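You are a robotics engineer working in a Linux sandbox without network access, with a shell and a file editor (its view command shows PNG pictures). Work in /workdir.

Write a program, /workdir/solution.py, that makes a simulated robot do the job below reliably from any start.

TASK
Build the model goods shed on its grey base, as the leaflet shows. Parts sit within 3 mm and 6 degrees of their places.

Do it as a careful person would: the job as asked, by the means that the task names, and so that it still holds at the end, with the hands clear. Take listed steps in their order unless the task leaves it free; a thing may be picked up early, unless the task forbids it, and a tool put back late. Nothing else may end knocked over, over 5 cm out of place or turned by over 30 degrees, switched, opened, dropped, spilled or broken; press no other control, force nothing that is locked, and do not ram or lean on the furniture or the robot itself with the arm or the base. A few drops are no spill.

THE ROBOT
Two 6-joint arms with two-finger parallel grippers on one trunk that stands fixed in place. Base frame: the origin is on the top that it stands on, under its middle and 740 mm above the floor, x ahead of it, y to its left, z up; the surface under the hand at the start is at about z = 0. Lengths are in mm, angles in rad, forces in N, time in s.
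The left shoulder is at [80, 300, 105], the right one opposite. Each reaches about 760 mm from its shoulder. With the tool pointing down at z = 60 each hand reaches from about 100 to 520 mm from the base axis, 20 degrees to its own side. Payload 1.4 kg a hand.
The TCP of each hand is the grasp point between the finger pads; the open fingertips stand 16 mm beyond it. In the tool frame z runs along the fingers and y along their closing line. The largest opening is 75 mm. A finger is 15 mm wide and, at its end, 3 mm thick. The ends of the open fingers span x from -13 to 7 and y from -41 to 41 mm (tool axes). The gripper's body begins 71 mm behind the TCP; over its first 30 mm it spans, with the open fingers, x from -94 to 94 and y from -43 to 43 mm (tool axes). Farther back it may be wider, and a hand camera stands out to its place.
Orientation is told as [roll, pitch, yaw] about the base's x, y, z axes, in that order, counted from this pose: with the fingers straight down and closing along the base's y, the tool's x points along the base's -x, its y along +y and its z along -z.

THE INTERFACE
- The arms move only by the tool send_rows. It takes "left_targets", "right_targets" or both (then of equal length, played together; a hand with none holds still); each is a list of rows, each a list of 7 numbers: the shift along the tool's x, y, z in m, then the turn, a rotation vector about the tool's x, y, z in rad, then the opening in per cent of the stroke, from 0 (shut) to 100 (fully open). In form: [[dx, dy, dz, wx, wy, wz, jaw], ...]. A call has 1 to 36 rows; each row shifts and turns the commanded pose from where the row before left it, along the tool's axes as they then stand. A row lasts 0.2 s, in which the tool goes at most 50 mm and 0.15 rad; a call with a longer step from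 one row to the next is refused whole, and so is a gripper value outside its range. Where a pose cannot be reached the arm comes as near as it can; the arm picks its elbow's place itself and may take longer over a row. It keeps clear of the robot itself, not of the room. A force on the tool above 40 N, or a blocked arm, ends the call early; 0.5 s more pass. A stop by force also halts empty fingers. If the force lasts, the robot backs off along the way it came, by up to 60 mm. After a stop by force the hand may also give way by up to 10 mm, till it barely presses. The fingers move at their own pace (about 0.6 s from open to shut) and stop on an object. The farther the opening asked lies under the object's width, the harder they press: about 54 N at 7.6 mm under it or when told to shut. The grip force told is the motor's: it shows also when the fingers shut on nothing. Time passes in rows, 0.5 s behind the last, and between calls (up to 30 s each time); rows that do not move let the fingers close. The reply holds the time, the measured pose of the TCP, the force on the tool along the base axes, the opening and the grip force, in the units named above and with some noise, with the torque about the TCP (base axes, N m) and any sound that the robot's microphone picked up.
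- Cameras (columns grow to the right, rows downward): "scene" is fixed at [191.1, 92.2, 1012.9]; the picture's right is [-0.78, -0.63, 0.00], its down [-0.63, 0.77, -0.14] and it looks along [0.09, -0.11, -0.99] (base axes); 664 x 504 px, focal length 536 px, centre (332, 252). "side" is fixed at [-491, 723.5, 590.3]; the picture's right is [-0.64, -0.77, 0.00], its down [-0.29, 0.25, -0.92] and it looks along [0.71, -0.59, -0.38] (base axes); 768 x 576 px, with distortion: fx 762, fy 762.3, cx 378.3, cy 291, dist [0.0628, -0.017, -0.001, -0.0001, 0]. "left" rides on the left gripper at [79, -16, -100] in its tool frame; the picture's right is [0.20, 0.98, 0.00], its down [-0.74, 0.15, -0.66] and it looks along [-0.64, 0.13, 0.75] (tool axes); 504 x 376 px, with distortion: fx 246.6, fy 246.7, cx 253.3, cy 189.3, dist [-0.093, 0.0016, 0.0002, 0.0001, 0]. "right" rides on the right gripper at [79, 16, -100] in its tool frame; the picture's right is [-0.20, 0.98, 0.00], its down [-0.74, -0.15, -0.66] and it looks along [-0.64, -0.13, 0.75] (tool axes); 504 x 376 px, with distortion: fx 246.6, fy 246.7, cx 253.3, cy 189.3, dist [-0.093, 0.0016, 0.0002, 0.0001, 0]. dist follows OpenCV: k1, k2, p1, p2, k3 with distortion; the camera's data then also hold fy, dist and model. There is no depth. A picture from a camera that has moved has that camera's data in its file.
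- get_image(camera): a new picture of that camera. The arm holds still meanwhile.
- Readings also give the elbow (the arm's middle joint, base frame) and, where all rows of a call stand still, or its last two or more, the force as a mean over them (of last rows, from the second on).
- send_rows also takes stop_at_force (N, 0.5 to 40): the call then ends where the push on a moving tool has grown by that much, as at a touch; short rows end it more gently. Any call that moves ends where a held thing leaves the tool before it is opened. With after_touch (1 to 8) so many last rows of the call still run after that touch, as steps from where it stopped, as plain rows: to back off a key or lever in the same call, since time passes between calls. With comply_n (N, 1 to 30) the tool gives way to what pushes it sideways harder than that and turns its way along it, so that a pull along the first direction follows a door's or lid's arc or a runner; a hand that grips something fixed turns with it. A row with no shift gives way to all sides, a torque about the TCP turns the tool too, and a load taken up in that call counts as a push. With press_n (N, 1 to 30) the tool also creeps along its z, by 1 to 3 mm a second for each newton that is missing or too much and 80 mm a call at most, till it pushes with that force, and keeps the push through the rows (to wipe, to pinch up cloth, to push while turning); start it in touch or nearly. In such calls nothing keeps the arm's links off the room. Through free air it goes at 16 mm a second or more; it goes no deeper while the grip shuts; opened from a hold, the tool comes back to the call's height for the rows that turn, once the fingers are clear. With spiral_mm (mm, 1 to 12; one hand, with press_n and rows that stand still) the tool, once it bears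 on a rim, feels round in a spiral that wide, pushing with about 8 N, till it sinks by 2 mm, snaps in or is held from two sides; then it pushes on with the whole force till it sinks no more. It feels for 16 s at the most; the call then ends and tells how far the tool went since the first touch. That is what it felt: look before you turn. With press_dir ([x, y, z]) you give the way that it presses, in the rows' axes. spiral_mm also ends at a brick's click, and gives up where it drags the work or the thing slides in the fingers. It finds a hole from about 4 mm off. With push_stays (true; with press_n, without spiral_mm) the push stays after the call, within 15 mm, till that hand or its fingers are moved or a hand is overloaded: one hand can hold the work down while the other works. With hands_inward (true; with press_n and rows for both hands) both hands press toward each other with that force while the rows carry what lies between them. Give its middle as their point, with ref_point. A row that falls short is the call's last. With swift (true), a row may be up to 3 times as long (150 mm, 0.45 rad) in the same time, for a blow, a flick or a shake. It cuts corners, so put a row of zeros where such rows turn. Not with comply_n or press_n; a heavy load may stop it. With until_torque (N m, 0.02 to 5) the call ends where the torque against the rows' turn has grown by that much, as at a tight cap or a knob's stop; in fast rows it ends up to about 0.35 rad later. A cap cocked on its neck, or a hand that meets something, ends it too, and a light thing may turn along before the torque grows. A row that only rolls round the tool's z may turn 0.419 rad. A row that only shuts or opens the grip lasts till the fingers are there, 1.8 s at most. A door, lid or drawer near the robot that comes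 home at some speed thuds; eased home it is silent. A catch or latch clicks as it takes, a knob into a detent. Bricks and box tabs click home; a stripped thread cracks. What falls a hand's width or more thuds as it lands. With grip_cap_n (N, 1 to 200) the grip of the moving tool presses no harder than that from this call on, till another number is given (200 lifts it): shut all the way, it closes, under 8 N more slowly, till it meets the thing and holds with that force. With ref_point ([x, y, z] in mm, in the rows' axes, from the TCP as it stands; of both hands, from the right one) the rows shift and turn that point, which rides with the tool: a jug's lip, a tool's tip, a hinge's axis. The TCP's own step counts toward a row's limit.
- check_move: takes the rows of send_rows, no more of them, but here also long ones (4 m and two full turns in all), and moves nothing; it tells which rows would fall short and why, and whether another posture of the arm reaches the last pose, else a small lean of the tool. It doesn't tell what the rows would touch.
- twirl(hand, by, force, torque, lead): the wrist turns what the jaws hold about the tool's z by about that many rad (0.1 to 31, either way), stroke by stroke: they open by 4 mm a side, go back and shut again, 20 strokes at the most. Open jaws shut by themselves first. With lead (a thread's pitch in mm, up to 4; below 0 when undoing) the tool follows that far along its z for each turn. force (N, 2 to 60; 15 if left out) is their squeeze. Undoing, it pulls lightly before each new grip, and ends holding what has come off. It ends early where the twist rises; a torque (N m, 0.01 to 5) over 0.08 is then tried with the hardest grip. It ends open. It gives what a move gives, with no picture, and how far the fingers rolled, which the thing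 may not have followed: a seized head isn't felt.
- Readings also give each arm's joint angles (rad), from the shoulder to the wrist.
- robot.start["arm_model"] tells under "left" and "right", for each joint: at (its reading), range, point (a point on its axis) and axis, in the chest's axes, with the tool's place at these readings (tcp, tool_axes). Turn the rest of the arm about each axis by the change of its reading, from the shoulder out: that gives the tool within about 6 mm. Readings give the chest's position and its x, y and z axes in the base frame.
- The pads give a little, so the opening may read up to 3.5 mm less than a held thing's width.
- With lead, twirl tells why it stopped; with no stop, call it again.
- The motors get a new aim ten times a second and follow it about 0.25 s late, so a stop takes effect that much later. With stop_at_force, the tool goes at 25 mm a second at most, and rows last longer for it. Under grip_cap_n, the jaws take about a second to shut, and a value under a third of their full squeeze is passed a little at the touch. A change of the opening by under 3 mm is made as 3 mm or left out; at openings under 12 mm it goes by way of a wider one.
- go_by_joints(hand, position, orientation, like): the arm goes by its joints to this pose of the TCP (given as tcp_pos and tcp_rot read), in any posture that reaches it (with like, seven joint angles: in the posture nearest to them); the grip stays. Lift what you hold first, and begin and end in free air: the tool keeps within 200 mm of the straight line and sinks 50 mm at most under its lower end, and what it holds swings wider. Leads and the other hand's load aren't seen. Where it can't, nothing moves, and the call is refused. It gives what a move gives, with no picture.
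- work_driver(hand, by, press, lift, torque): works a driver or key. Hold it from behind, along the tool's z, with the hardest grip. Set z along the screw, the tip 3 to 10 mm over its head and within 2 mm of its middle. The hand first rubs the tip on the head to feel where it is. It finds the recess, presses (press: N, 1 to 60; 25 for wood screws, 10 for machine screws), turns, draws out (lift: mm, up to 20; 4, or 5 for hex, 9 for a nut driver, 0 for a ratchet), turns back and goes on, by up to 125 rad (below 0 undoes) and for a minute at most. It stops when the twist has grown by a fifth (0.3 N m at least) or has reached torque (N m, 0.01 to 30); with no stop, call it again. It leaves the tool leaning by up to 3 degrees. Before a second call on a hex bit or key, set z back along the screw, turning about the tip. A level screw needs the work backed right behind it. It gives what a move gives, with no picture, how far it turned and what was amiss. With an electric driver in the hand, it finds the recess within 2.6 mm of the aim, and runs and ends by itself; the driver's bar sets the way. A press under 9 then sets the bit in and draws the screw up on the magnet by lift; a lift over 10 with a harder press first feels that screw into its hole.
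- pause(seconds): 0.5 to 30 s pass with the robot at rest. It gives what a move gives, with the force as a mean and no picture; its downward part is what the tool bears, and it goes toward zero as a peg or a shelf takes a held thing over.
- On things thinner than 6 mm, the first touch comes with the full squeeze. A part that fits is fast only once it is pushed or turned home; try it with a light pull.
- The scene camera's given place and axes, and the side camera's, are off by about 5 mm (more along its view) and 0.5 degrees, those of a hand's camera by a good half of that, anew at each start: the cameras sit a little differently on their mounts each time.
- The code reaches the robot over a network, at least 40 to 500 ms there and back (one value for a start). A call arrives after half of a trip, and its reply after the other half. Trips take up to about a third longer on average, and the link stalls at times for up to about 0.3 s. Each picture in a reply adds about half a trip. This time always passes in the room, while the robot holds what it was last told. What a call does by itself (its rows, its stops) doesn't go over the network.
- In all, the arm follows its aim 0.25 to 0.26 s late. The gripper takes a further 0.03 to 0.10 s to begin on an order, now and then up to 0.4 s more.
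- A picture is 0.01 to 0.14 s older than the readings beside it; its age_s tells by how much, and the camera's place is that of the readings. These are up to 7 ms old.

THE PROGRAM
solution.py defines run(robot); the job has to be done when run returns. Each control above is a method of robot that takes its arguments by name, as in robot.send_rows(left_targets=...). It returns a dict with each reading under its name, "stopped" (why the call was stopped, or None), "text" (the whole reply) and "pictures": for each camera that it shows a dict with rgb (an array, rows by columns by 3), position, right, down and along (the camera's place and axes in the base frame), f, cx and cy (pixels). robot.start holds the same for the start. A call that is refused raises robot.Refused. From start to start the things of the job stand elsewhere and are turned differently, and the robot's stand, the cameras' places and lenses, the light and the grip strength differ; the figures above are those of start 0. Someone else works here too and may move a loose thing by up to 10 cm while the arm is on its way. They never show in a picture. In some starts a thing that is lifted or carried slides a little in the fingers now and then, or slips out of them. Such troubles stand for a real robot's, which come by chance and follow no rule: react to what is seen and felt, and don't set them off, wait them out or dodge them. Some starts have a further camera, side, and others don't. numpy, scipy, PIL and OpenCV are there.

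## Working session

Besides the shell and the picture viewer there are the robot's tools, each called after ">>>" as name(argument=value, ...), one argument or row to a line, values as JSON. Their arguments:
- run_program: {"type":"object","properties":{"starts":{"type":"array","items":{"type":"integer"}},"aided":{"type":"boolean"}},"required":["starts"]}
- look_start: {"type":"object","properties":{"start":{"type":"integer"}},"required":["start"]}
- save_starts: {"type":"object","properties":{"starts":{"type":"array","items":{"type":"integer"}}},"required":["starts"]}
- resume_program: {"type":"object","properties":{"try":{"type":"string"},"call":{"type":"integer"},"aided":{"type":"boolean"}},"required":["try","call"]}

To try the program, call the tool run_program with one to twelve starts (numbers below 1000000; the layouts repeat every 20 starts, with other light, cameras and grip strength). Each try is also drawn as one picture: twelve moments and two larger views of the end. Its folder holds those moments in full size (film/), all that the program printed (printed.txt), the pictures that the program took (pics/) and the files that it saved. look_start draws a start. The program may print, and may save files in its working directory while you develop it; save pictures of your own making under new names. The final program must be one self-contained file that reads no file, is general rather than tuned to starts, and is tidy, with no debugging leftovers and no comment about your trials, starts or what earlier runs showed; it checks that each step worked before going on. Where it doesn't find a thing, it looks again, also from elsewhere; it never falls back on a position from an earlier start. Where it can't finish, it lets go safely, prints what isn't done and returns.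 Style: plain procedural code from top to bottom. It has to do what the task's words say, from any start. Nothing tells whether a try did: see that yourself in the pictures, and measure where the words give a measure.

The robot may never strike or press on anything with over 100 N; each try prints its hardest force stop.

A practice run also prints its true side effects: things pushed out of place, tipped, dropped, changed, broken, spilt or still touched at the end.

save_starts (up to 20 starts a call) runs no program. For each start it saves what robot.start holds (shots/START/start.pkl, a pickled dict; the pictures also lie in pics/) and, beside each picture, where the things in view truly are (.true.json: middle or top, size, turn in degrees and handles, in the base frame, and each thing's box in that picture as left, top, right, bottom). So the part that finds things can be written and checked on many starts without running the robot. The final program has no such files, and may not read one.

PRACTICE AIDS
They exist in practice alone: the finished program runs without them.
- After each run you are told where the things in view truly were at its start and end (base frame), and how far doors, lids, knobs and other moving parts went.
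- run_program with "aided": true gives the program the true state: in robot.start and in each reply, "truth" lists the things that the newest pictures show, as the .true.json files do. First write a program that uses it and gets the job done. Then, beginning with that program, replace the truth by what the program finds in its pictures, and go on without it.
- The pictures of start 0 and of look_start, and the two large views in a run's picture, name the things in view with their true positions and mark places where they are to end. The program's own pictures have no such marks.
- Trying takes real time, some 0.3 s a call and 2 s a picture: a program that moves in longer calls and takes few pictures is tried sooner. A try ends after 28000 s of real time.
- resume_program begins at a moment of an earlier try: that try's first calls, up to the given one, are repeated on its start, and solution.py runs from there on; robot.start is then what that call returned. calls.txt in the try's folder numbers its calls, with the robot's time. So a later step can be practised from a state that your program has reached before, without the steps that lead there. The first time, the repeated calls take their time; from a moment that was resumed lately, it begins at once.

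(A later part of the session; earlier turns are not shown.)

```bash
cd /workdir; python3 -c "
import json,pickle
for s in range(20):
    d=pickle.load(open(f'shots/{s}/start.pkl','rb'))
    t=json.load(open(f'shots/{s}/pics/000_scene.true.json'))
    print('== start',s, list(d['pictures'].keys()), d['pictures']['scene']['position'], d['pictures']['scene']['f'],d['pictures']['scene']['rgb'].shape, d['left_tcp_pos'], d['right_tcp_pos'], d['chest position'], d['pictures']['left']['f'], d['pictures']['left']['rgb'].shape)
    for th in t['things']:
        print('   ',th['name'],th['centre'],th['size'],th['yaw'],th['tilt'], {k:v for k,v in th.items() if k not in ('name','centre','size','yaw','tilt','box','foot_top_z')})
" | head -360 | cut -c1-200
```

```text
== start 0 ['scene', 'right', 'left', 'side'] [ 191.1   92.2 1012.9] 536.4 (504, 664, 3) [397.1, 294.4, 117.8] [397.5, -294.3, 124.8] [-0.1, 0.1, 105.1] 246.6 (376, 504, 3)
    goods shed base [387.0, -42.0, 10.0] [204.0, 124.0, 20.0] 100.0 0 {}
    grooved timber post [260.0, -227.0, 41.0] [16.0, 16.0, 75.0] -90.0 0 {}
    grooved timber post [260.0, -275.0, 41.0] [16.0, 16.0, 75.0] -90.0 0 {}
    grooved timber post [260.0, -323.0, 41.0] [16.0, 16.0, 75.0] -90.0 0 {}
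    grooved timber post [310.0, -227.0, 41.0] [16.0, 16.0, 75.0] -90.0 0 {}
    grooved timber post [310.0, -275.0, 41.0] [16.0, 16.0, 75.0] -90.0 0 {}
    grooved timber post [310.0, -323.0, 41.0] [16.0, 16.0, 75.0] -90.0 0 {}
    door panel [261.0, 127.0, 35.0] [59.0, 11.0, 61.0] -90.0 0 {}
    window panel [307.0, 127.0, 35.0] [59.0, 9.0, 61.0] -90.0 0 {}
    window panel [353.0, 127.0, 35.0] [59.0, 9.0, 61.0] -90.0 0 {}
    plain brick panel [399.0, 127.0, 35.0] [59.0, 6.0, 61.0] -90.0 0 {}
    plastered partition [261.0, 217.0, 50.0] [71.0, 6.0, 92.0] -90.0 0 {}
    brick gable [330.0, 217.0, 50.0] [71.0, 6.0, 92.0] -90.0 0 {}
    brick gable [400.0, 217.0, 50.0] [71.0, 6.0, 92.0] -90.0 0 {}
    ridge beam [136.0, 150.0, 8.0] [152.0, 10.0, 15.0] 77.0 0 {}
    slate roof [436.0, -303.0, 26.0] [164.0, 112.0, 52.0] -77.0 0 {}
== start 1 ['scene', 'right', 'left', 'side'] [ 57.9  97.1 992.8] 564.3 (504, 664, 3) [397.1, 293.0, 117.3] [397.5, -294.0, 124.7] [0.1, -0.0, 104.8] 246.6 (376, 504, 3)
    goods shed base [290.0, -27.0, 10.0] [204.0, 124.0, 20.0] -3.0 0 {}
    grooved timber post [260.0, -227.0, 41.0] [16.0, 16.0, 75.0] -90.0 0 {}
    grooved timber post [260.0, -275.0, 41.0] [16.0, 16.0, 75.0] -90.0 0 {}
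    grooved timber post [260.0, -323.0, 41.0] [16.0, 16.0, 75.0] -90.0 0 {}
    grooved timber post [310.0, -227.0, 41.0] [16.0, 16.0, 75.0] -90.0 0 {}
    grooved timber post [310.0, -275.0, 41.0] [16.0, 16.0, 75.0] -90.0 0 {}
    grooved timber post [310.0, -323.0, 41.0] [16.0, 16.0, 75.0] -90.0 0 {}
    door panel [261.0, 127.0, 35.0] [59.0, 11.0, 61.0] -90.0 0 {}
    window panel [307.0, 127.0, 35.0] [59.0, 9.0, 61.0] -90.0 0 {}
    window panel [353.0, 127.0, 35.0] [59.0, 9.0, 61.0] -90.0 0 {}
    plain brick panel [399.0, 127.0, 35.0] [59.0, 6.0, 61.0] -90.0 0 {}
    plastered partition [261.0, 217.0, 50.0] [71.0, 6.0, 92.0] -90.0 0 {}
    brick gable [330.0, 217.0, 50.0] [71.0, 6.0, 92.0] -90.0 0 {}
    brick gable [400.0, 217.0, 50.0] [71.0, 6.0, 92.0] -90.0 0 {}
    ridge beam [523.0, 240.0, 8.0] [152.0, 10.0, 15.0] 131.0 0 {}
    slate roof [439.0, -291.0, 26.0] [164.0, 112.0, 52.0] 92.0 0 {}
== start 2 ['scene', 'right', 'left', 'side'] [  -8.   -12.3 1011.5] 692.4 (504, 664, 3) [397.4, 293.4, 117.5] [398.0, -293.8, 124.9] [0.1, -0.3, 105.0] 246.6 (376, 504, 3)
    goods shed base [338.0, -79.0, 10.0] [204.0, 124.0, 20.0] -169.0 0 {}
    grooved timber post [210.0, -227.0, 41.0] [16.0, 16.0, 75.0] -90.0 0 {}
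    grooved timber post [210.0, -275.0, 41.0] [16.0, 16.0, 75.0] -90.0 0 {}
    grooved timber post [210.0, -323.0, 41.0] [16.0, 16.0, 75.0] -90.0 0 {}
    grooved timber post [260.0, -227.0, 41.0] [16.0, 16.0, 75.0] -90.0 0 {}
    grooved timber post [260.0, -275.0, 41.0] [16.0, 16.0, 75.0] -90.0 0 {}
    grooved timber post [260.0, -323.0, 41.0] [16.0, 16.0, 75.0] -90.0 0 {}
    door panel [211.0, 127.0, 35.0] [59.0, 11.0, 61.0] -90.0 0 {}
    window panel [257.0, 127.0, 35.0] [59.0, 9.0, 61.0] -90.0 0 {}
    window panel [303.0, 127.0, 35.0] [59.0, 9.0, 61.0] -90.0 0 {}
    plain brick panel [349.0, 127.0, 35.0] [59.0, 6.0, 61.0] -90.0 0 {}
    plastered partition [211.0, 217.0, 50.0] [71.0, 6.0, 92.0] -90.0 0 {}
    brick gable [280.0, 217.0, 50.0] [71.0, 6.0, 92.0] -90.0 0 {}
    brick gable [350.0, 217.0, 50.0] [71.0, 6.0, 92.0] -90.0 0 {}
    ridge beam [405.0, 216.0, 8.0] [152.0, 10.0, 15.0] 98.0 0 {}
    slate roof [398.0, -280.0, 26.0] [164.0, 112.0, 52.0] 102.0 0 {}
== start 3 ['scene', 'right', 'left', 'side'] [  68.7   60.2 1036.6] 593.7 (504, 664, 3) [396.9, 293.5, 117.5] [397.6, -293.8, 124.7] [-0.0, -0.1, 105.2] 246.6 (376, 504, 3)
    goods shed base [248.0, -43.0, 10.0] [204.0, 124.0, 20.0] -112.0 0 {}
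    grooved timber post [260.0, -227.0, 41.0] [16.0, 16.0, 75.0] -90.0 0 {}
    grooved timber post [260.0, -275.0, 41.0] [16.0, 16.0, 75.0] -90.0 0 {}
    grooved timber post [260.0, -323.0, 41.0] [16.0, 16.0, 75.0] -90.0 0 {}
    grooved timber post [310.0, -227.0, 41.0] [16.0, 16.0, 75.0] -90.0 0 {}
    grooved timber post [310.0, -275.0, 41.0] [16.0, 16.0, 75.0] -90.0 0 {}
    grooved timber post [310.0, -323.0, 41.0] [16.0, 16.0, 75.0] -90.0 0 {}
    door panel [261.0, 127.0, 35.0] [59.0, 11.0, 61.0] -90.0 0 {}
    window panel [307.0, 127.0, 35.0] [59.0, 9.0, 61.0] -90.0 0 {}
    window panel [353.0, 127.0, 35.0] [59.0, 9.0, 61.0] -90.0 0 {}
    plain brick panel [399.0, 127.0, 35.0] [59.0, 6.0, 61.0] -90.0 0 {}
    plastered partition [261.0, 217.0, 50.0] [71.0, 6.0, 92.0] -90.0 0 {}
    brick gable [330.0, 217.0, 50.0] [71.0, 6.0, 92.0] -90.0 0 {}
    brick gable [400.0, 217.0, 50.0] [71.0, 6.0, 92.0] -90.0 0 {}
    ridge beam [566.0, 231.0, 8.0] [152.0, 10.0, 15.0] -169.0 0 {}
    slate roof [411.0, -306.0, 26.0] [164.0, 112.0, 52.0] -104.0 0 {}
== start 4 ['scene', 'right', 'left', 'side'] [ 218.8   64.5 1025.6] 607.9 (504, 664, 3) [396.9, 294.4, 117.9] [397.8, -294.1, 125.2] [0.0, -0.0, 105.1] 246.6 (376, 504, 3)
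    goods shed base [319.0, -47.0, 10.0] [204.0, 124.0, 20.0] -105.0 0 {}
    grooved timber post [260.0, -227.0, 41.0] [16.0, 16.0, 75.0] -90.0 0 {}
    grooved timber post [260.0, -275.0, 41.0] [16.0, 16.0, 75.0] -90.0 0 {}
    grooved timber post [260.0, -323.0, 41.0] [16.0, 16.0, 75.0] -90.0 0 {}
    grooved timber post [310.0, -227.0, 41.0] [16.0, 16.0, 75.0] -90.0 0 {}
    grooved timber post [310.0, -275.0, 41.0] [16.0, 16.0, 75.0] -90.0 0 {}
    grooved timber post [310.0, -323.0, 41.0] [16.0, 16.0, 75.0] -90.0 0 {}
    door panel [261.0, 127.0, 35.0] [59.0, 11.0, 61.0] -90.0 0 {}
    window panel [307.0, 127.0, 35.0] [59.0, 9.0, 61.0] -90.0 0 {}
    window panel [353.0, 127.0, 35.0] [59.0, 9.0, 61.0] -90.0 0 {}
    plain brick panel [399.0, 127.0, 35.0] [59.0, 6.0, 61.0] -90.0 0 {}
    plastered partition [261.0, 217.0, 50.0] [71.0, 6.0, 92.0] -90.0 0 {}
    brick gable [330.0, 217.0, 50.0] [71.0, 6.0, 92.0] -90.0 0 {}
    brick gable [400.0, 217.0, 50.0] [71.0, 6.0, 92.0] -90.0 0 {}
    ridge beam [503.0, 195.0, 8.0] [152.0, 10.0, 15.0] -61.0 0 {}
    slate roof [435.0, -278.0, 26.0] [164.0, 112.0, 52.0] -95.0 0 {}
== start 5 ['scene', 'right', 'left', 'side'] [  84.8   82.7 1003.7] 556.8 (504, 664, 3) [397.0, 293.5, 117.6] [397.8, -294.4, 124.5] [0.1, -0.1, 105.1] 246.6 (376, 504, 3)
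    goods shed base [322.0, -41.0, 10.0] [204.0, 124.0, 20.0] -160.0 0 {}
    grooved timber post [260.0, -227.0, 41.0] [16.0, 16.0, 75.0] -90.0 0 {}
    grooved timber post [260.0, -275.0, 41.0] [16.0, 16.0, 75.0] -90.0 0 {}
    grooved timber post [260.0, -323.0, 41.0] [16.0, 16.0, 75.0] -90.0 0 {}
    grooved timber post [310.0, -227.0, 41.0] [16.0, 16.0, 75.0] -90.0 0 {}
    grooved timber post [310.0, -275.0, 41.0] [16.0, 16.0, 75.0] -90.0 0 {}
    grooved timber post [310.0, -323.0, 41.0] [16.0, 16.0, 75.0] -90.0 0 {}
    door panel [261.0, 127.0, 35.0] [59.0, 11.0, 61.0] -90.0 0 {}
    window panel [307.0, 127.0, 35.0] [59.0, 9.0, 61.0] -90.0 0 {}
    window panel [353.0, 127.0, 35.0] [59.0, 9.0, 61.0] -90.0 0 {}
    plain brick panel [399.0, 127.0, 35.0] [59.0, 6.0, 61.0] -90.0 0 {}
    plastered partition [261.0, 217.0, 50.0] [71.0, 6.0, 92.0] -90.0 0 {}
    brick gable [330.0, 217.0, 50.0] [71.0, 6.0, 92.0] -90.0 0 {}
    brick gable [400.0, 217.0, 50.0] [71.0, 6.0, 92.0] -90.0 0 {}
    ridge beam [547.0, 249.0, 8.0] [152.0, 10.0, 15.0] 23.0 0 {}
    slate roof [431.0, -304.0, 26.0] [164.0, 112.0, 52.0] -90.0 0 {}
== start 6 ['scene', 'right', 'left', 'side'] [ 410.5   50.2 1026.2] 543.3 (504, 664, 3) [398.0, 294.1, 117.8] [397.5, -294.1, 125.6] [-0.1, 0.1, 105.1] 246.6 (376, 504, 3)
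    goods shed base [337.0, -46.0, 10.0] [204.0, 124.0, 20.0] -89.0 0 {}
    grooved timber post [260.0, -227.0, 41.0] [16.0, 16.0, 75.0] -90.0 0 {}
    grooved timber post [260.0, -275.0, 41.0] [16.0, 16.0, 75.0] -90.0 0 {}
    grooved timber post [260.0, -323.0, 41.0] [16.0, 16.0, 75.0] -90.0 0 {}
    grooved timber post [310.0, -227.0, 41.0] [16.0, 16.0, 75.0] -90.0 0 {}
    grooved timber post [310.0, -275.0, 41.0] [16.0, 16.0, 75.0] -90.0 0 {}
    grooved timber post [310.0, -323.0, 41.0] [16.0, 16.0, 75.0] -90.0 0 {}
    door panel [261.0, 127.0, 35.0] [59.0, 11.0, 61.0] -90.0 0 {}
    window panel [307.0, 127.0, 35.0] [59.0, 9.0, 61.0] -90.0 0 {}
    window panel [353.0, 127.0, 35.0] [59.0, 9.0, 61.0] -90.0 0 {}
    plain brick panel [399.0, 127.0, 35.0] [59.0, 6.0, 61.0] -90.0 0 {}
    plastered partition [261.0, 217.0, 50.0] [71.0, 6.0, 92.0] -90.0 0 {}
    brick gable [330.0, 217.0, 50.0] [71.0, 6.0, 92.0] -90.0 0 {}
    brick gable [400.0, 217.0, 50.0] [71.0, 6.0, 92.0] -90.0 0 {}
    ridge beam [583.0, 191.0, 8.0] [152.0, 10.0, 15.0] -175.0 0 {}
    slate roof [430.0, -265.0, 26.0] [164.0, 112.0, 52.0] -90.0 0 {}
== start 7 ['scene', 'right', 'left', 'side'] [ 26.7  70.9 985.4] 633.9 (504, 664, 3) [397.0, 294.7, 116.7] [397.5, -293.9, 125.2] [0.0, -0.1, 104.9] 246.6 (376, 504, 3)
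    goods shed base [259.0, 3.0, 10.0] [204.0, 124.0, 20.0] -76.0 0 {}
    grooved timber post [260.0, -177.0, 41.0] [16.0, 16.0, 75.0] -90.0 0 {}
    grooved timber post [260.0, -225.0, 41.0] [16.0, 16.0, 75.0] -90.0 0 {}
    grooved timber post [260.0, -273.0, 41.0] [16.0, 16.0, 75.0] -90.0 0 {}
    grooved timber post [310.0, -177.0, 41.0] [16.0, 16.0, 75.0] -90.0 0 {}
    grooved timber post [310.0, -225.0, 41.0] [16.0, 16.0, 75.0] -90.0 0 {}
    grooved timber post [310.0, -273.0, 41.0] [16.0, 16.0, 75.0] -90.0 0 {}
    door panel [261.0, 177.0, 35.0] [59.0, 11.0, 61.0] -90.0 0 {}
    window panel [307.0, 177.0, 35.0] [59.0, 9.0, 61.0] -90.0 0 {}
    window panel [353.0, 177.0, 35.0] [59.0, 9.0, 61.0] -90.0 0 {}
    plain brick panel [399.0, 177.0, 35.0] [59.0, 6.0, 61.0] -90.0 0 {}
    plastered partition [261.0, 267.0, 50.0] [71.0, 6.0, 92.0] -90.0 0 {}
    brick gable [330.0, 267.0, 50.0] [71.0, 6.0, 92.0] -90.0 0 {}
    brick gable [400.0, 267.0, 50.0] [71.0, 6.0, 92.0] -90.0 0 {}
    ridge beam [476.0, 180.0, 8.0] [152.0, 10.0, 15.0] 97.0 0 {}
    slate roof [423.0, -244.0, 26.0] [164.0, 112.0, 52.0] -90.0 0 {}
== start 8 ['scene', 'right', 'left', 'side'] [-10.6  63.1 990.2] 655.7 (504, 664, 3) [397.6, 294.3, 117.4] [398.3, -294.2, 124.7] [-0.1, 0.1, 104.9] 246.6 (376, 504, 3)
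    goods shed base [319.0, -52.0, 10.0] [204.0, 124.0, 20.0] -84.0 0 {}
    grooved timber post [260.0, -227.0, 41.0] [16.0, 16.0, 75.0] -90.0 0 {}
    grooved timber post [260.0, -275.0, 41.0] [16.0, 16.0, 75.0] -90.0 0 {}
    grooved timber post [260.0, -323.0, 41.0] [16.0, 16.0, 75.0] -90.0 0 {}
    grooved timber post [310.0, -227.0, 41.0] [16.0, 16.0, 75.0] -90.0 0 {}
    grooved timber post [310.0, -275.0, 41.0] [16.0, 16.0, 75.0] -90.0 0 {}
    grooved timber post [310.0, -323.0, 41.0] [16.0, 16.0, 75.0] -90.0 0 {}
    door panel [261.0, 127.0, 35.0] [59.0, 11.0, 61.0] -90.0 0 {}
    window panel [307.0, 127.0, 35.0] [59.0, 9.0, 61.0] -90.0 0 {}
    window panel [353.0, 127.0, 35.0] [59.0, 9.0, 61.0] -90.0 0 {}
    plain brick panel [399.0, 127.0, 35.0] [59.0, 6.0, 61.0] -90.0 0 {}
    plastered partition [261.0, 217.0, 50.0] [71.0, 6.0, 92.0] -90.0 0 {}
    brick gable [330.0, 217.0, 50.0] [71.0, 6.0, 92.0] -90.0 0 {}
    brick gable [400.0, 217.0, 50.0] [71.0, 6.0, 92.0] -90.0 0 {}
    ridge beam [464.0, 218.0, 8.0] [152.0, 10.0, 15.0] -87.0 0 {}
    slate roof [431.0, -299.0, 26.0] [164.0, 112.0, 52.0] -85.0 0 {}
== start 9 ['scene', 'right', 'left', 'side'] [ 266.3   50.  1035.3] 563.0 (504, 664, 3) [398.4, 293.7, 116.8] [398.0, -294.8, 124.8] [0.1, -0.1, 105.2] 246.6 (376, 504, 3)
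    goods shed base [298.0, -68.0, 10.0] [204.0, 124.0, 20.0] -90.0 0 {}
    grooved timber post [260.0, -227.0, 41.0] [16.0, 16.0, 75.0] -90.0 0 {}
    grooved timber post [260.0, -275.0, 41.0] [16.0, 16.0, 75.0] -90.0 0 {}
    grooved timber post [260.0, -323.0, 41.0] [16.0, 16.0, 75.0] -90.0 0 {}
    grooved timber post [310.0, -227.0, 41.0] [16.0, 16.0, 75.0] -90.0 0 {}
    grooved timber post [310.0, -275.0, 41.0] [16.0, 16.0, 75.0] -90.0 0 {}
    grooved timber post [310.0, -323.0, 41.0] [16.0, 16.0, 75.0] -90.0 0 {}
    door panel [261.0, 127.0, 35.0] [59.0, 11.0, 61.0] -90.0 0 {}
    window panel [307.0, 127.0, 35.0] [59.0, 9.0, 61.0] -90.0 0 {}
    window panel [353.0, 127.0, 35.0] [59.0, 9.0, 61.0] -90.0 0 {}
    plain brick panel [399.0, 127.0, 35.0] [59.0, 6.0, 61.0] -90.0 0 {}
    plastered partition [261.0, 217.0, 50.0] [71.0, 6.0, 92.0] -90.0 0 {}
    brick gable [330.0, 217.0, 50.0] [71.0, 6.0, 92.0] -90.0 0 {}
    brick gable [400.0, 217.0, 50.0] [71.0, 6.0, 92.0] -90.0 0 {}
    ridge beam [518.0, 237.0, 8.0] [152.0, 10.0, 15.0] 52.0 0 {}
    slate roof [423.0, -294.0, 26.0] [164.0, 112.0, 52.0] -93.0 0 {}
== start 10 ['scene', 'right', 'left', 'side'] [ -63.8  123.9 1013.3] 621.8 (504, 664, 3) [397.7, 294.1, 117.9] [398.7, -294.7, 124.6] [-0.0, 0.1, 105.0] 246.6 (376, 504, 3)
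    goods shed base [264.0, -71.0, 10.0] [204.0, 124.0, 20.0] -100.0 0 {}
    grooved timber post [160.0, -227.0, 41.0] [16.0, 16.0, 75.0] -90.0 0 {}
    grooved timber post [160.0, -275.0, 41.0] [16.0, 16.0, 75.0] -90.0 0 {}
    grooved timber post [160.0, -323.0, 41.0] [16.0, 16.0, 75.0] -90.0 0 {}
    grooved timber post [210.0, -227.0, 41.0] [16.0, 16.0, 75.0] -90.0 0 {}
    grooved timber post [210.0, -275.0, 41.0] [16.0, 16.0, 75.0] -90.0 0 {}
    grooved timber post [210.0, -323.0, 41.0] [16.0, 16.0, 75.0] -90.0 0 {}
    door panel [161.0, 127.0, 35.0] [59.0, 11.0, 61.0] -90.0 0 {}
    window panel [207.0, 127.0, 35.0] [59.0, 9.0, 61.0] -90.0 0 {}
    window panel [253.0, 127.0, 35.0] [59.0, 9.0, 61.0] -90.0 0 {}
    plain brick panel [299.0, 127.0, 35.0] [59.0, 6.0, 61.0] -90.0 0 {}
    plastered partition [161.0, 217.0, 50.0] [71.0, 6.0, 92.0] -90.0 0 {}
    brick gable [230.0, 217.0, 50.0] [71.0, 6.0, 92.0] -90.0 0 {}
    brick gable [300.0, 217.0, 50.0] [71.0, 6.0, 92.0] -90.0 0 {}
    ridge beam [355.0, 227.0, 8.0] [152.0, 10.0, 15.0] -63.0 0 {}
    slate roof [339.0, -324.0, 26.0] [164.0, 112.0, 52.0] -13.0 0 {}
== start 11 ['scene', 'right', 'left', 'side'] [ 74.1 116.7 994. ] 547.4 (504, 664, 3) [397.6, 293.4, 123.4] [398.5, -293.8, 124.0] [0.0, -0.0, 105.0] 246.6 (376, 504, 3)
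    goods shed base [263.0, -55.0, 10.0] [204.0, 124.0, 20.0] 112.0 0 {}
    grooved timber post [260.0, -227.0, 41.0] [16.0, 16.0, 75.0] -90.0 0 {}
    grooved timber post [260.0, -275.0, 41.0] [16.0, 16.0, 75.0] -90.0 0 {}
    grooved timber post [260.0, -323.0, 41.0] [16.0, 16.0, 75.0] -90.0 0 {}
    grooved timber post [310.0, -227.0, 41.0] [16.0, 16.0, 75.0] -90.0 0 {}
    grooved timber post [310.0, -275.0, 41.0] [16.0, 16.0, 75.0] -90.0 0 {}
    grooved timber post [310.0, -323.0, 41.0] [16.0, 16.0, 75.0] -90.0 0 {}
    door panel [261.0, 127.0, 35.0] [59.0, 11.0, 61.0] -90.0 0 {}
    window panel [307.0, 127.0, 35.0] [59.0, 9.0, 61.0] -90.0 0 {}
    window panel [353.0, 127.0, 35.0] [59.0, 9.0, 61.0] -90.0 0 {}
    plain brick panel [399.0, 127.0, 35.0] [59.0, 6.0, 61.0] -90.0 0 {}
    plastered partition [261.0, 217.0, 50.0] [71.0, 6.0, 92.0] -90.0 0 {}
    brick gable [330.0, 217.0, 50.0] [71.0, 6.0, 92.0] -90.0 0 {}
    brick gable [400.0, 217.0, 50.0] [71.0, 6.0, 92.0] -90.0 0 {}
    ridge beam [455.0, 3.0, 8.0] [152.0, 10.0, 15.0] 85.0 0 {}
    slate roof [410.0, -278.0, 26.0] [164.0, 112.0, 52.0] -96.0 0 {}
== start 12 ['scene', 'right', 'left', 'side'] [-301.3 -176.6 1418.8] 692.4 (504, 664, 3) [398.8, 294.3, 110.6] [398.1, -294.5, 124.8] [-0.1, -0.1, 104.9] 246.6 (376, 504, 3)
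    goods shed base [118.0, -569.0, 10.0] [204.0, 124.0, 20.0] -118.0 0 {}
    grooved timber post [260.0, -527.0, 41.0] [16.0, 16.0, 75.0] -90.0 0 {}
    grooved timber post [260.0, -575.0, 41.0] [16.0, 16.0, 75.0] -90.0 0 {}
    grooved timber post [260.0, -623.0, 41.0] [16.0, 16.0, 75.0] -90.0 0 {}
    grooved timber post [310.0, -527.0, 41.0] [16.0, 16.0, 75.0] -90.0 0 {}
    grooved timber post [310.0, -575.0, 41.0] [16.0, 16.0, 75.0] -90.0 0 {}
    grooved timber post [310.0, -623.0, 41.0] [16.0, 16.0, 75.0] -90.0 0 {}
    door panel [261.0, -173.0, 35.0] [59.0, 11.0, 61.0] -90.0 0 {}
    window panel [307.0, -173.0, 35.0] [59.0, 9.0, 61.0] -90.0 0 {}
    window panel [353.0, -173.0, 35.0] [59.0, 9.0, 61.0] -90.0 0 {}
    plain brick panel [399.0, -173.0, 35.0] [59.0, 6.0, 61.0] -90.0 0 {}
    plastered partition [261.0, -83.0, 50.0] [71.0, 6.0, 92.0] -90.0 0 {}
    brick gable [330.0, -83.0, 50.0] [71.0, 6.0, 92.0] -90.0 0 {}
    brick gable [400.0, -83.0, 50.0] [71.0, 6.0, 92.0] -90.0 0 {}
    ridge beam [475.0, -60.0, 8.0] [152.0, 10.0, 15.0] -127.0 0 {}
    slate roof [358.0, -372.0, 26.0] [164.0, 112.0, 52.0] 37.0 0 {}
== start 13 ['scene', 'right', 'left', 'side'] [-161.   -76.6 1296.4] 692.4 (504, 664, 3) [397.7, 294.4, 117.3] [398.0, -294.4, 124.6] [0.0, -0.1, 104.8] 246.6 (376, 504, 3)
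    goods shed base [270.0, -10.0, 10.0] [204.0, 124.0, 20.0] -88.0 0 {}
    grooved timber post [210.0, -177.0, 41.0] [16.0, 16.0, 75.0] -90.0 0 {}
    grooved timber post [210.0, -225.0, 41.0] [16.0, 16.0, 75.0] -90.0 0 {}
    grooved timber post [210.0, -273.0, 41.0] [16.0, 16.0, 75.0] -90.0 0 {}
    grooved timber post [260.0, -177.0, 41.0] [16.0, 16.0, 75.0] -90.0 0 {}
    grooved timber post [260.0, -225.0, 41.0] [16.0, 16.0, 75.0] -90.0 0 {}
    grooved timber post [260.0, -273.0, 41.0] [16.0, 16.0, 75.0] -90.0 0 {}
    door panel [211.0, 177.0, 35.0] [59.0, 11.0, 61.0] -90.0 0 {}
    window panel [257.0, 177.0, 35.0] [59.0, 9.0, 61.0] -90.0 0 {}
    window panel [303.0, 177.0, 35.0] [59.0, 9.0, 61.0] -90.0 0 {}
    plain brick panel [349.0, 177.0, 35.0] [59.0, 6.0, 61.0] -90.0 0 {}
    plastered partition [211.0, 267.0, 50.0] [71.0, 6.0, 92.0] -90.0 0 {}
    brick gable [280.0, 267.0, 50.0] [71.0, 6.0, 92.0] -90.0 0 {}
    brick gable [350.0, 267.0, 50.0] [71.0, 6.0, 92.0] -90.0 0 {}
    ridge beam [427.0, 160.0, 8.0] [152.0, 10.0, 15.0] -125.0 0 {}
    slate roof [416.0, -203.0, 26.0] [164.0, 112.0, 52.0] -87.0 0 {}
== start 14 ['scene', 'right', 'left', 'side'] [-93.5  42.9 982.8] 692.4 (504, 664, 3) [397.5, 294.8, 116.0] [397.5, -294.3, 124.8] [-0.1, 0.3, 105.0] 246.6 (376, 504, 3)
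    goods shed base [334.0, -56.0, 10.0] [204.0, 124.0, 20.0] -105.0 0 {}
    grooved timber post [210.0, -227.0, 41.0] [16.0, 16.0, 75.0] -90.0 0 {}
    grooved timber post [210.0, -275.0, 41.0] [16.0, 16.0, 75.0] -90.0 0 {}
    grooved timber post [210.0, -323.0, 41.0] [16.0, 16.0, 75.0] -90.0 0 {}
    grooved timber post [260.0, -227.0, 41.0] [16.0, 16.0, 75.0] -90.0 0 {}
    grooved timber post [260.0, -275.0, 41.0] [16.0, 16.0, 75.0] -90.0 0 {}
    grooved timber post [260.0, -323.0, 41.0] [16.0, 16.0, 75.0] -90.0 0 {}
    door panel [211.0, 127.0, 35.0] [59.0, 11.0, 61.0] -90.0 0 {}
    window panel [257.0, 127.0, 35.0] [59.0, 9.0, 61.0] -90.0 0 {}
    window panel [303.0, 127.0, 35.0] [59.0, 9.0, 61.0] -90.0 0 {}
    plain brick panel [349.0, 127.0, 35.0] [59.0, 6.0, 61.0] -90.0 0 {}
    plastered partition [211.0, 217.0, 50.0] [71.0, 6.0, 92.0] -90.0 0 {}
    brick gable [280.0, 217.0, 50.0] [71.0, 6.0, 92.0] -90.0 0 {}
    brick gable [350.0, 217.0, 50.0] [71.0, 6.0, 92.0] -90.0 0 {}
    ridge beam [400.0, 159.0, 8.0] [152.0, 10.0, 15.0] 77.0 0 {}
    slate roof [409.0, -312.0, 26.0] [164.0, 112.0, 52.0] -91.0 0 {}
== start 15 ['scene', 'right', 'left', 'side'] [-41.9  14.4 959.9] 692.4 (504, 664, 3) [398.1, 294.1, 117.6] [398.1, -294.1, 125.6] [0.2, -0.1, 105.2] 246.6 (376, 504, 3)
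    goods shed base [382.0, -14.0, 10.0] [204.0, 124.0, 20.0] -92.0 0 {}
    grooved timber post [260.0, -177.0, 41.0] [16.0, 16.0, 75.0] -90.0 0 {}
    grooved timber post [260.0, -225.0, 41.0] [16.0, 16.0, 75.0] -90.0 0 {}
    grooved timber post [260.0, -273.0, 41.0] [16.0, 16.0, 75.0] -90.0 0 {}
    grooved timber post [310.0, -177.0, 41.0] [16.0, 16.0, 75.0] -90.0 0 {}
    grooved timber post [310.0, -225.0, 41.0] [16.0, 16.0, 75.0] -90.0 0 {}
    grooved timber post [310.0, -273.0, 41.0] [16.0, 16.0, 75.0] -90.0 0 {}
    door panel [261.0, 177.0, 35.0] [59.0, 11.0, 61.0] -90.0 0 {}
    window panel [307.0, 177.0, 35.0] [59.0, 9.0, 61.0] -90.0 0 {}
    window panel [353.0, 177.0, 35.0] [59.0, 9.0, 61.0] -90.0 0 {}
    plain brick panel [399.0, 177.0, 35.0] [59.0, 6.0, 61.0] -90.0 0 {}
    plastered partition [261.0, 267.0, 50.0] [71.0, 6.0, 92.0] -90.0 0 {}
    brick gable [330.0, 267.0, 50.0] [71.0, 6.0, 92.0] -90.0 0 {}
    brick gable [400.0, 267.0, 50.0] [71.0, 6.0, 92.0] -90.0 0 {}
    ridge beam [442.0, 188.0, 8.0] [152.0, 10.0, 15.0] -85.0 0 {}
    slate roof [433.0, -231.0, 26.0] [164.0, 112.0, 52.0] 108.0 0 {}
== start 16 ['scene', 'right', 'left', 'side'] [ 52.9 -23.5 994.1] 574.1 (504, 664, 3) [394.5, 293.3, 121.1] [398.0, -294.5, 124.9] [-0.1, -0.0, 105.0] 246.6 (376, 504, 3)
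    goods shed base [321.0, 19.0, 10.0] [204.0, 124.0, 20.0] 3.0 0 {}
    grooved timber post [210.0, -127.0, 41.0] [16.0, 16.0, 75.0] -90.0 0 {}
    grooved timber post [210.0, -175.0, 41.0] [16.0, 16.0, 75.0] -90.0 0 {}
    grooved timber post [210.0, -223.0, 41.0] [16.0, 16.0, 75.0] -90.0 0 {}
    grooved timber post [260.0, -127.0, 41.0] [16.0, 16.0, 75.0] -90.0 0 {}
    grooved timber post [260.0, -175.0, 41.0] [16.0, 16.0, 75.0] -90.0 0 {}
    grooved timber post [260.0, -223.0, 41.0] [16.0, 16.0, 75.0] -90.0 0 {}
    door panel [211.0, 227.0, 35.0] [59.0, 11.0, 61.0] -90.0 0 {}
    window panel [257.0, 227.0, 35.0] [59.0, 9.0, 61.0] -90.0 0 {}
    window panel [303.0, 227.0, 35.0] [59.0, 9.0, 61.0] -90.0 0 {}
    plain brick panel [349.0, 227.0, 35.0] [59.0, 6.0, 61.0] -90.0 0 {}
    plastered partition [211.0, 317.0, 50.0] [71.0, 6.0, 92.0] -90.0 0 {}
    brick gable [280.0, 317.0, 50.0] [71.0, 6.0, 92.0] -90.0 0 {}
    brick gable [350.0, 317.0, 50.0] [71.0, 6.0, 92.0] -90.0 0 {}
    ridge beam [431.0, 215.0, 8.0] [152.0, 10.0, 15.0] -90.0 0 {}
    slate roof [397.0, -170.0, 26.0] [164.0, 112.0, 52.0] -103.0 0 {}
== start 17 ['scene', 'right', 'left', 'side'] [-26.1  31.5 972.2] 684.9 (504, 664, 3) [397.8, 294.0, 118.3] [398.2, -294.3, 125.7] [-0.0, -0.0, 105.0] 246.6 (376, 504, 3)
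    goods shed base [332.0, -43.0, 10.0] [204.0, 124.0, 20.0] -87.0 0 {}
    grooved timber post [260.0, -227.0, 41.0] [16.0, 16.0, 75.0] -90.0 0 {}
    grooved timber post [260.0, -275.0, 41.0] [16.0, 16.0, 75.0] -90.0 0 {}
    grooved timber post [260.0, -323.0, 41.0] [16.0, 16.0, 75.0] -90.0 0 {}
    grooved timber post [310.0, -227.0, 41.0] [16.0, 16.0, 75.0] -90.0 0 {}
    grooved timber post [310.0, -275.0, 41.0] [16.0, 16.0, 75.0] -90.0 0 {}
    grooved timber post [310.0, -323.0, 41.0] [16.0, 16.0, 75.0] -90.0 0 {}
    door panel [261.0, 127.0, 35.0] [59.0, 11.0, 61.0] -90.0 0 {}
    window panel [307.0, 127.0, 35.0] [59.0, 9.0, 61.0] -90.0 0 {}
    window panel [353.0, 127.0, 35.0] [59.0, 9.0, 61.0] -90.0 0 {}
    plain brick panel [399.0, 127.0, 35.0] [59.0, 6.0, 61.0] -90.0 0 {}
    plastered partition [261.0, 217.0, 50.0] [71.0, 6.0, 92.0] -90.0 0 {}
    brick gable [330.0, 217.0, 50.0] [71.0, 6.0, 92.0] -90.0 0 {}
    brick gable [400.0, 217.0, 50.0] [71.0, 6.0, 92.0] -90.0 0 {}
    ridge beam [468.0, 227.0, 8.0] [152.0, 10.0, 15.0] 90.0 0 {}
    slate roof [427.0, -279.0, 26.0] [164.0, 112.0, 52.0] -84.0 0 {}
== start 18 ['scene', 'right', 'left', 'side'] [ 109.3   64.9 1011.5] 554.3 (504, 664, 3) [397.8, 294.3, 117.0] [397.6, -293.7, 125.2] [-0.0, 0.0, 104.9] 246.6 (376, 504, 3)
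    goods shed base [341.0, -64.0, 10.0] [204.0, 124.0, 20.0] 94.0 0 {}
    grooved timber post [260.0, -227.0, 41.0] [16.0, 16.0, 75.0] -90.0 0 {}
    grooved timber post [260.0, -275.0, 41.0] [16.0, 16.0, 75.0] -90.0 0 {}
    grooved timber post [260.0, -323.0, 41.0] [16.0, 16.0, 75.0] -90.0 0 {}
    grooved timber post [310.0, -227.0, 41.0] [16.0, 16.0, 75.0] -90.0 0 {}
    grooved timber post [310.0, -275.0, 41.0] [16.0, 16.0, 75.0] -90.0 0 {}
    grooved timber post [310.0, -323.0, 41.0] [16.0, 16.0, 75.0] -90.0 0 {}
    door panel [261.0, 127.0, 35.0] [59.0, 11.0, 61.0] -90.0 0 {}
    window panel [307.0, 127.0, 35.0] [59.0, 9.0, 61.0] -90.0 0 {}
    window panel [353.0, 127.0, 35.0] [59.0, 9.0, 61.0] -90.0 0 {}
    plain brick panel [399.0, 127.0, 35.0] [59.0, 6.0, 61.0] -90.0 0 {}
    plastered partition [261.0, 217.0, 50.0] [71.0, 6.0, 92.0] -90.0 0 {}
    brick gable [330.0, 217.0, 50.0] [71.0, 6.0, 92.0] -90.0 0 {}
    brick gable [400.0, 217.0, 50.0] [71.0, 6.0, 92.0] -90.0 0 {}
    ridge beam [172.0, 119.0, 8.0] [152.0, 10.0, 15.0] -76.0 0 {}
    slate roof [423.0, -284.0, 26.0] [164.0, 112.0, 52.0] 7.0 0 {}
== start 19 ['scene', 'right', 'left', 'side'] [139.6 224.6 979.8] 582.9 (504, 664, 3) [397.7, 293.3, 116.2] [397.8, -294.0, 124.2] [0.1, 0.0, 105.0] 246.6 (376, 504, 3)
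    goods shed base [332.0, -52.0, 10.0] [204.0, 124.0, 20.0] -92.0 0 {}
    grooved timber post [260.0, -227.0, 41.0] [16.0, 16.0, 75.0] -90.0 0 {}
    grooved timber post [260.0, -275.0, 41.0] [16.0, 16.0, 75.0] -90.0 0 {}
    grooved timber post [260.0, -323.0, 41.0] [16.0, 16.0, 75.0] -90.0 0 {}
    grooved timber post [310.0, -227.0, 41.0] [16.0, 16.0, 75.0] -90.0 0 {}
    grooved timber post [310.0, -275.0, 41.0] [16.0, 16.0, 75.0] -90.0 0 {}
    grooved timber post [310.0, -323.0, 41.0] [16.0, 16.0, 75.0] -90.0 0 {}
    door panel [261.0, 127.0, 35.0] [59.0, 11.0, 61.0] -90.0 0 {}
    window panel [307.0, 127.0, 35.0] [59.0, 9.0, 61.0] -90.0 0 {}
    window panel [353.0, 127.0, 35.0] [59.0, 9.0, 61.0] -90.0 0 {}
    plain brick panel [399.0, 127.0, 35.0] [59.0, 6.0, 61.0] -90.0 0 {}
    plastered partition [261.0, 217.0, 50.0] [71.0, 6.0, 92.0] -90.0 0 {}
    brick gable [330.0, 217.0, 50.0] [71.0, 6.0, 92.0] -90.0 0 {}
    brick gable [400.0, 217.0, 50.0] [71.0, 6.0, 92.0] -90.0 0 {}
    ridge beam [203.0, 225.0, 8.0] [152.0, 10.0, 15.0] -115.0 0 {}
    slate roof [418.0, -274.0, 26.0] [164.0, 112.0, 52.0] -75.0 0 {}
```

```bash
cd /workdir; mkdir -p v; python3 -c "
from PIL import Image
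for k in range(4):
    W=Image.new('RGB',(664*3,504*2))
    for i in range(5):
        s=k*5+i
        W.paste(Image.open(f'shots/{s}/pics/000_scene.png'),((i%3)*664,(i//3)*504))
    W.save(f'v/sc{k}.png')
im=Image.open('shots/0/pics/000_scene.png').crop((30,0,330,260)).resize((1500,1300),Image.LANCZOS).rotate(-39,expand=True)
im.save('v/leaf0.png')
"
```

```text
(no output)
```

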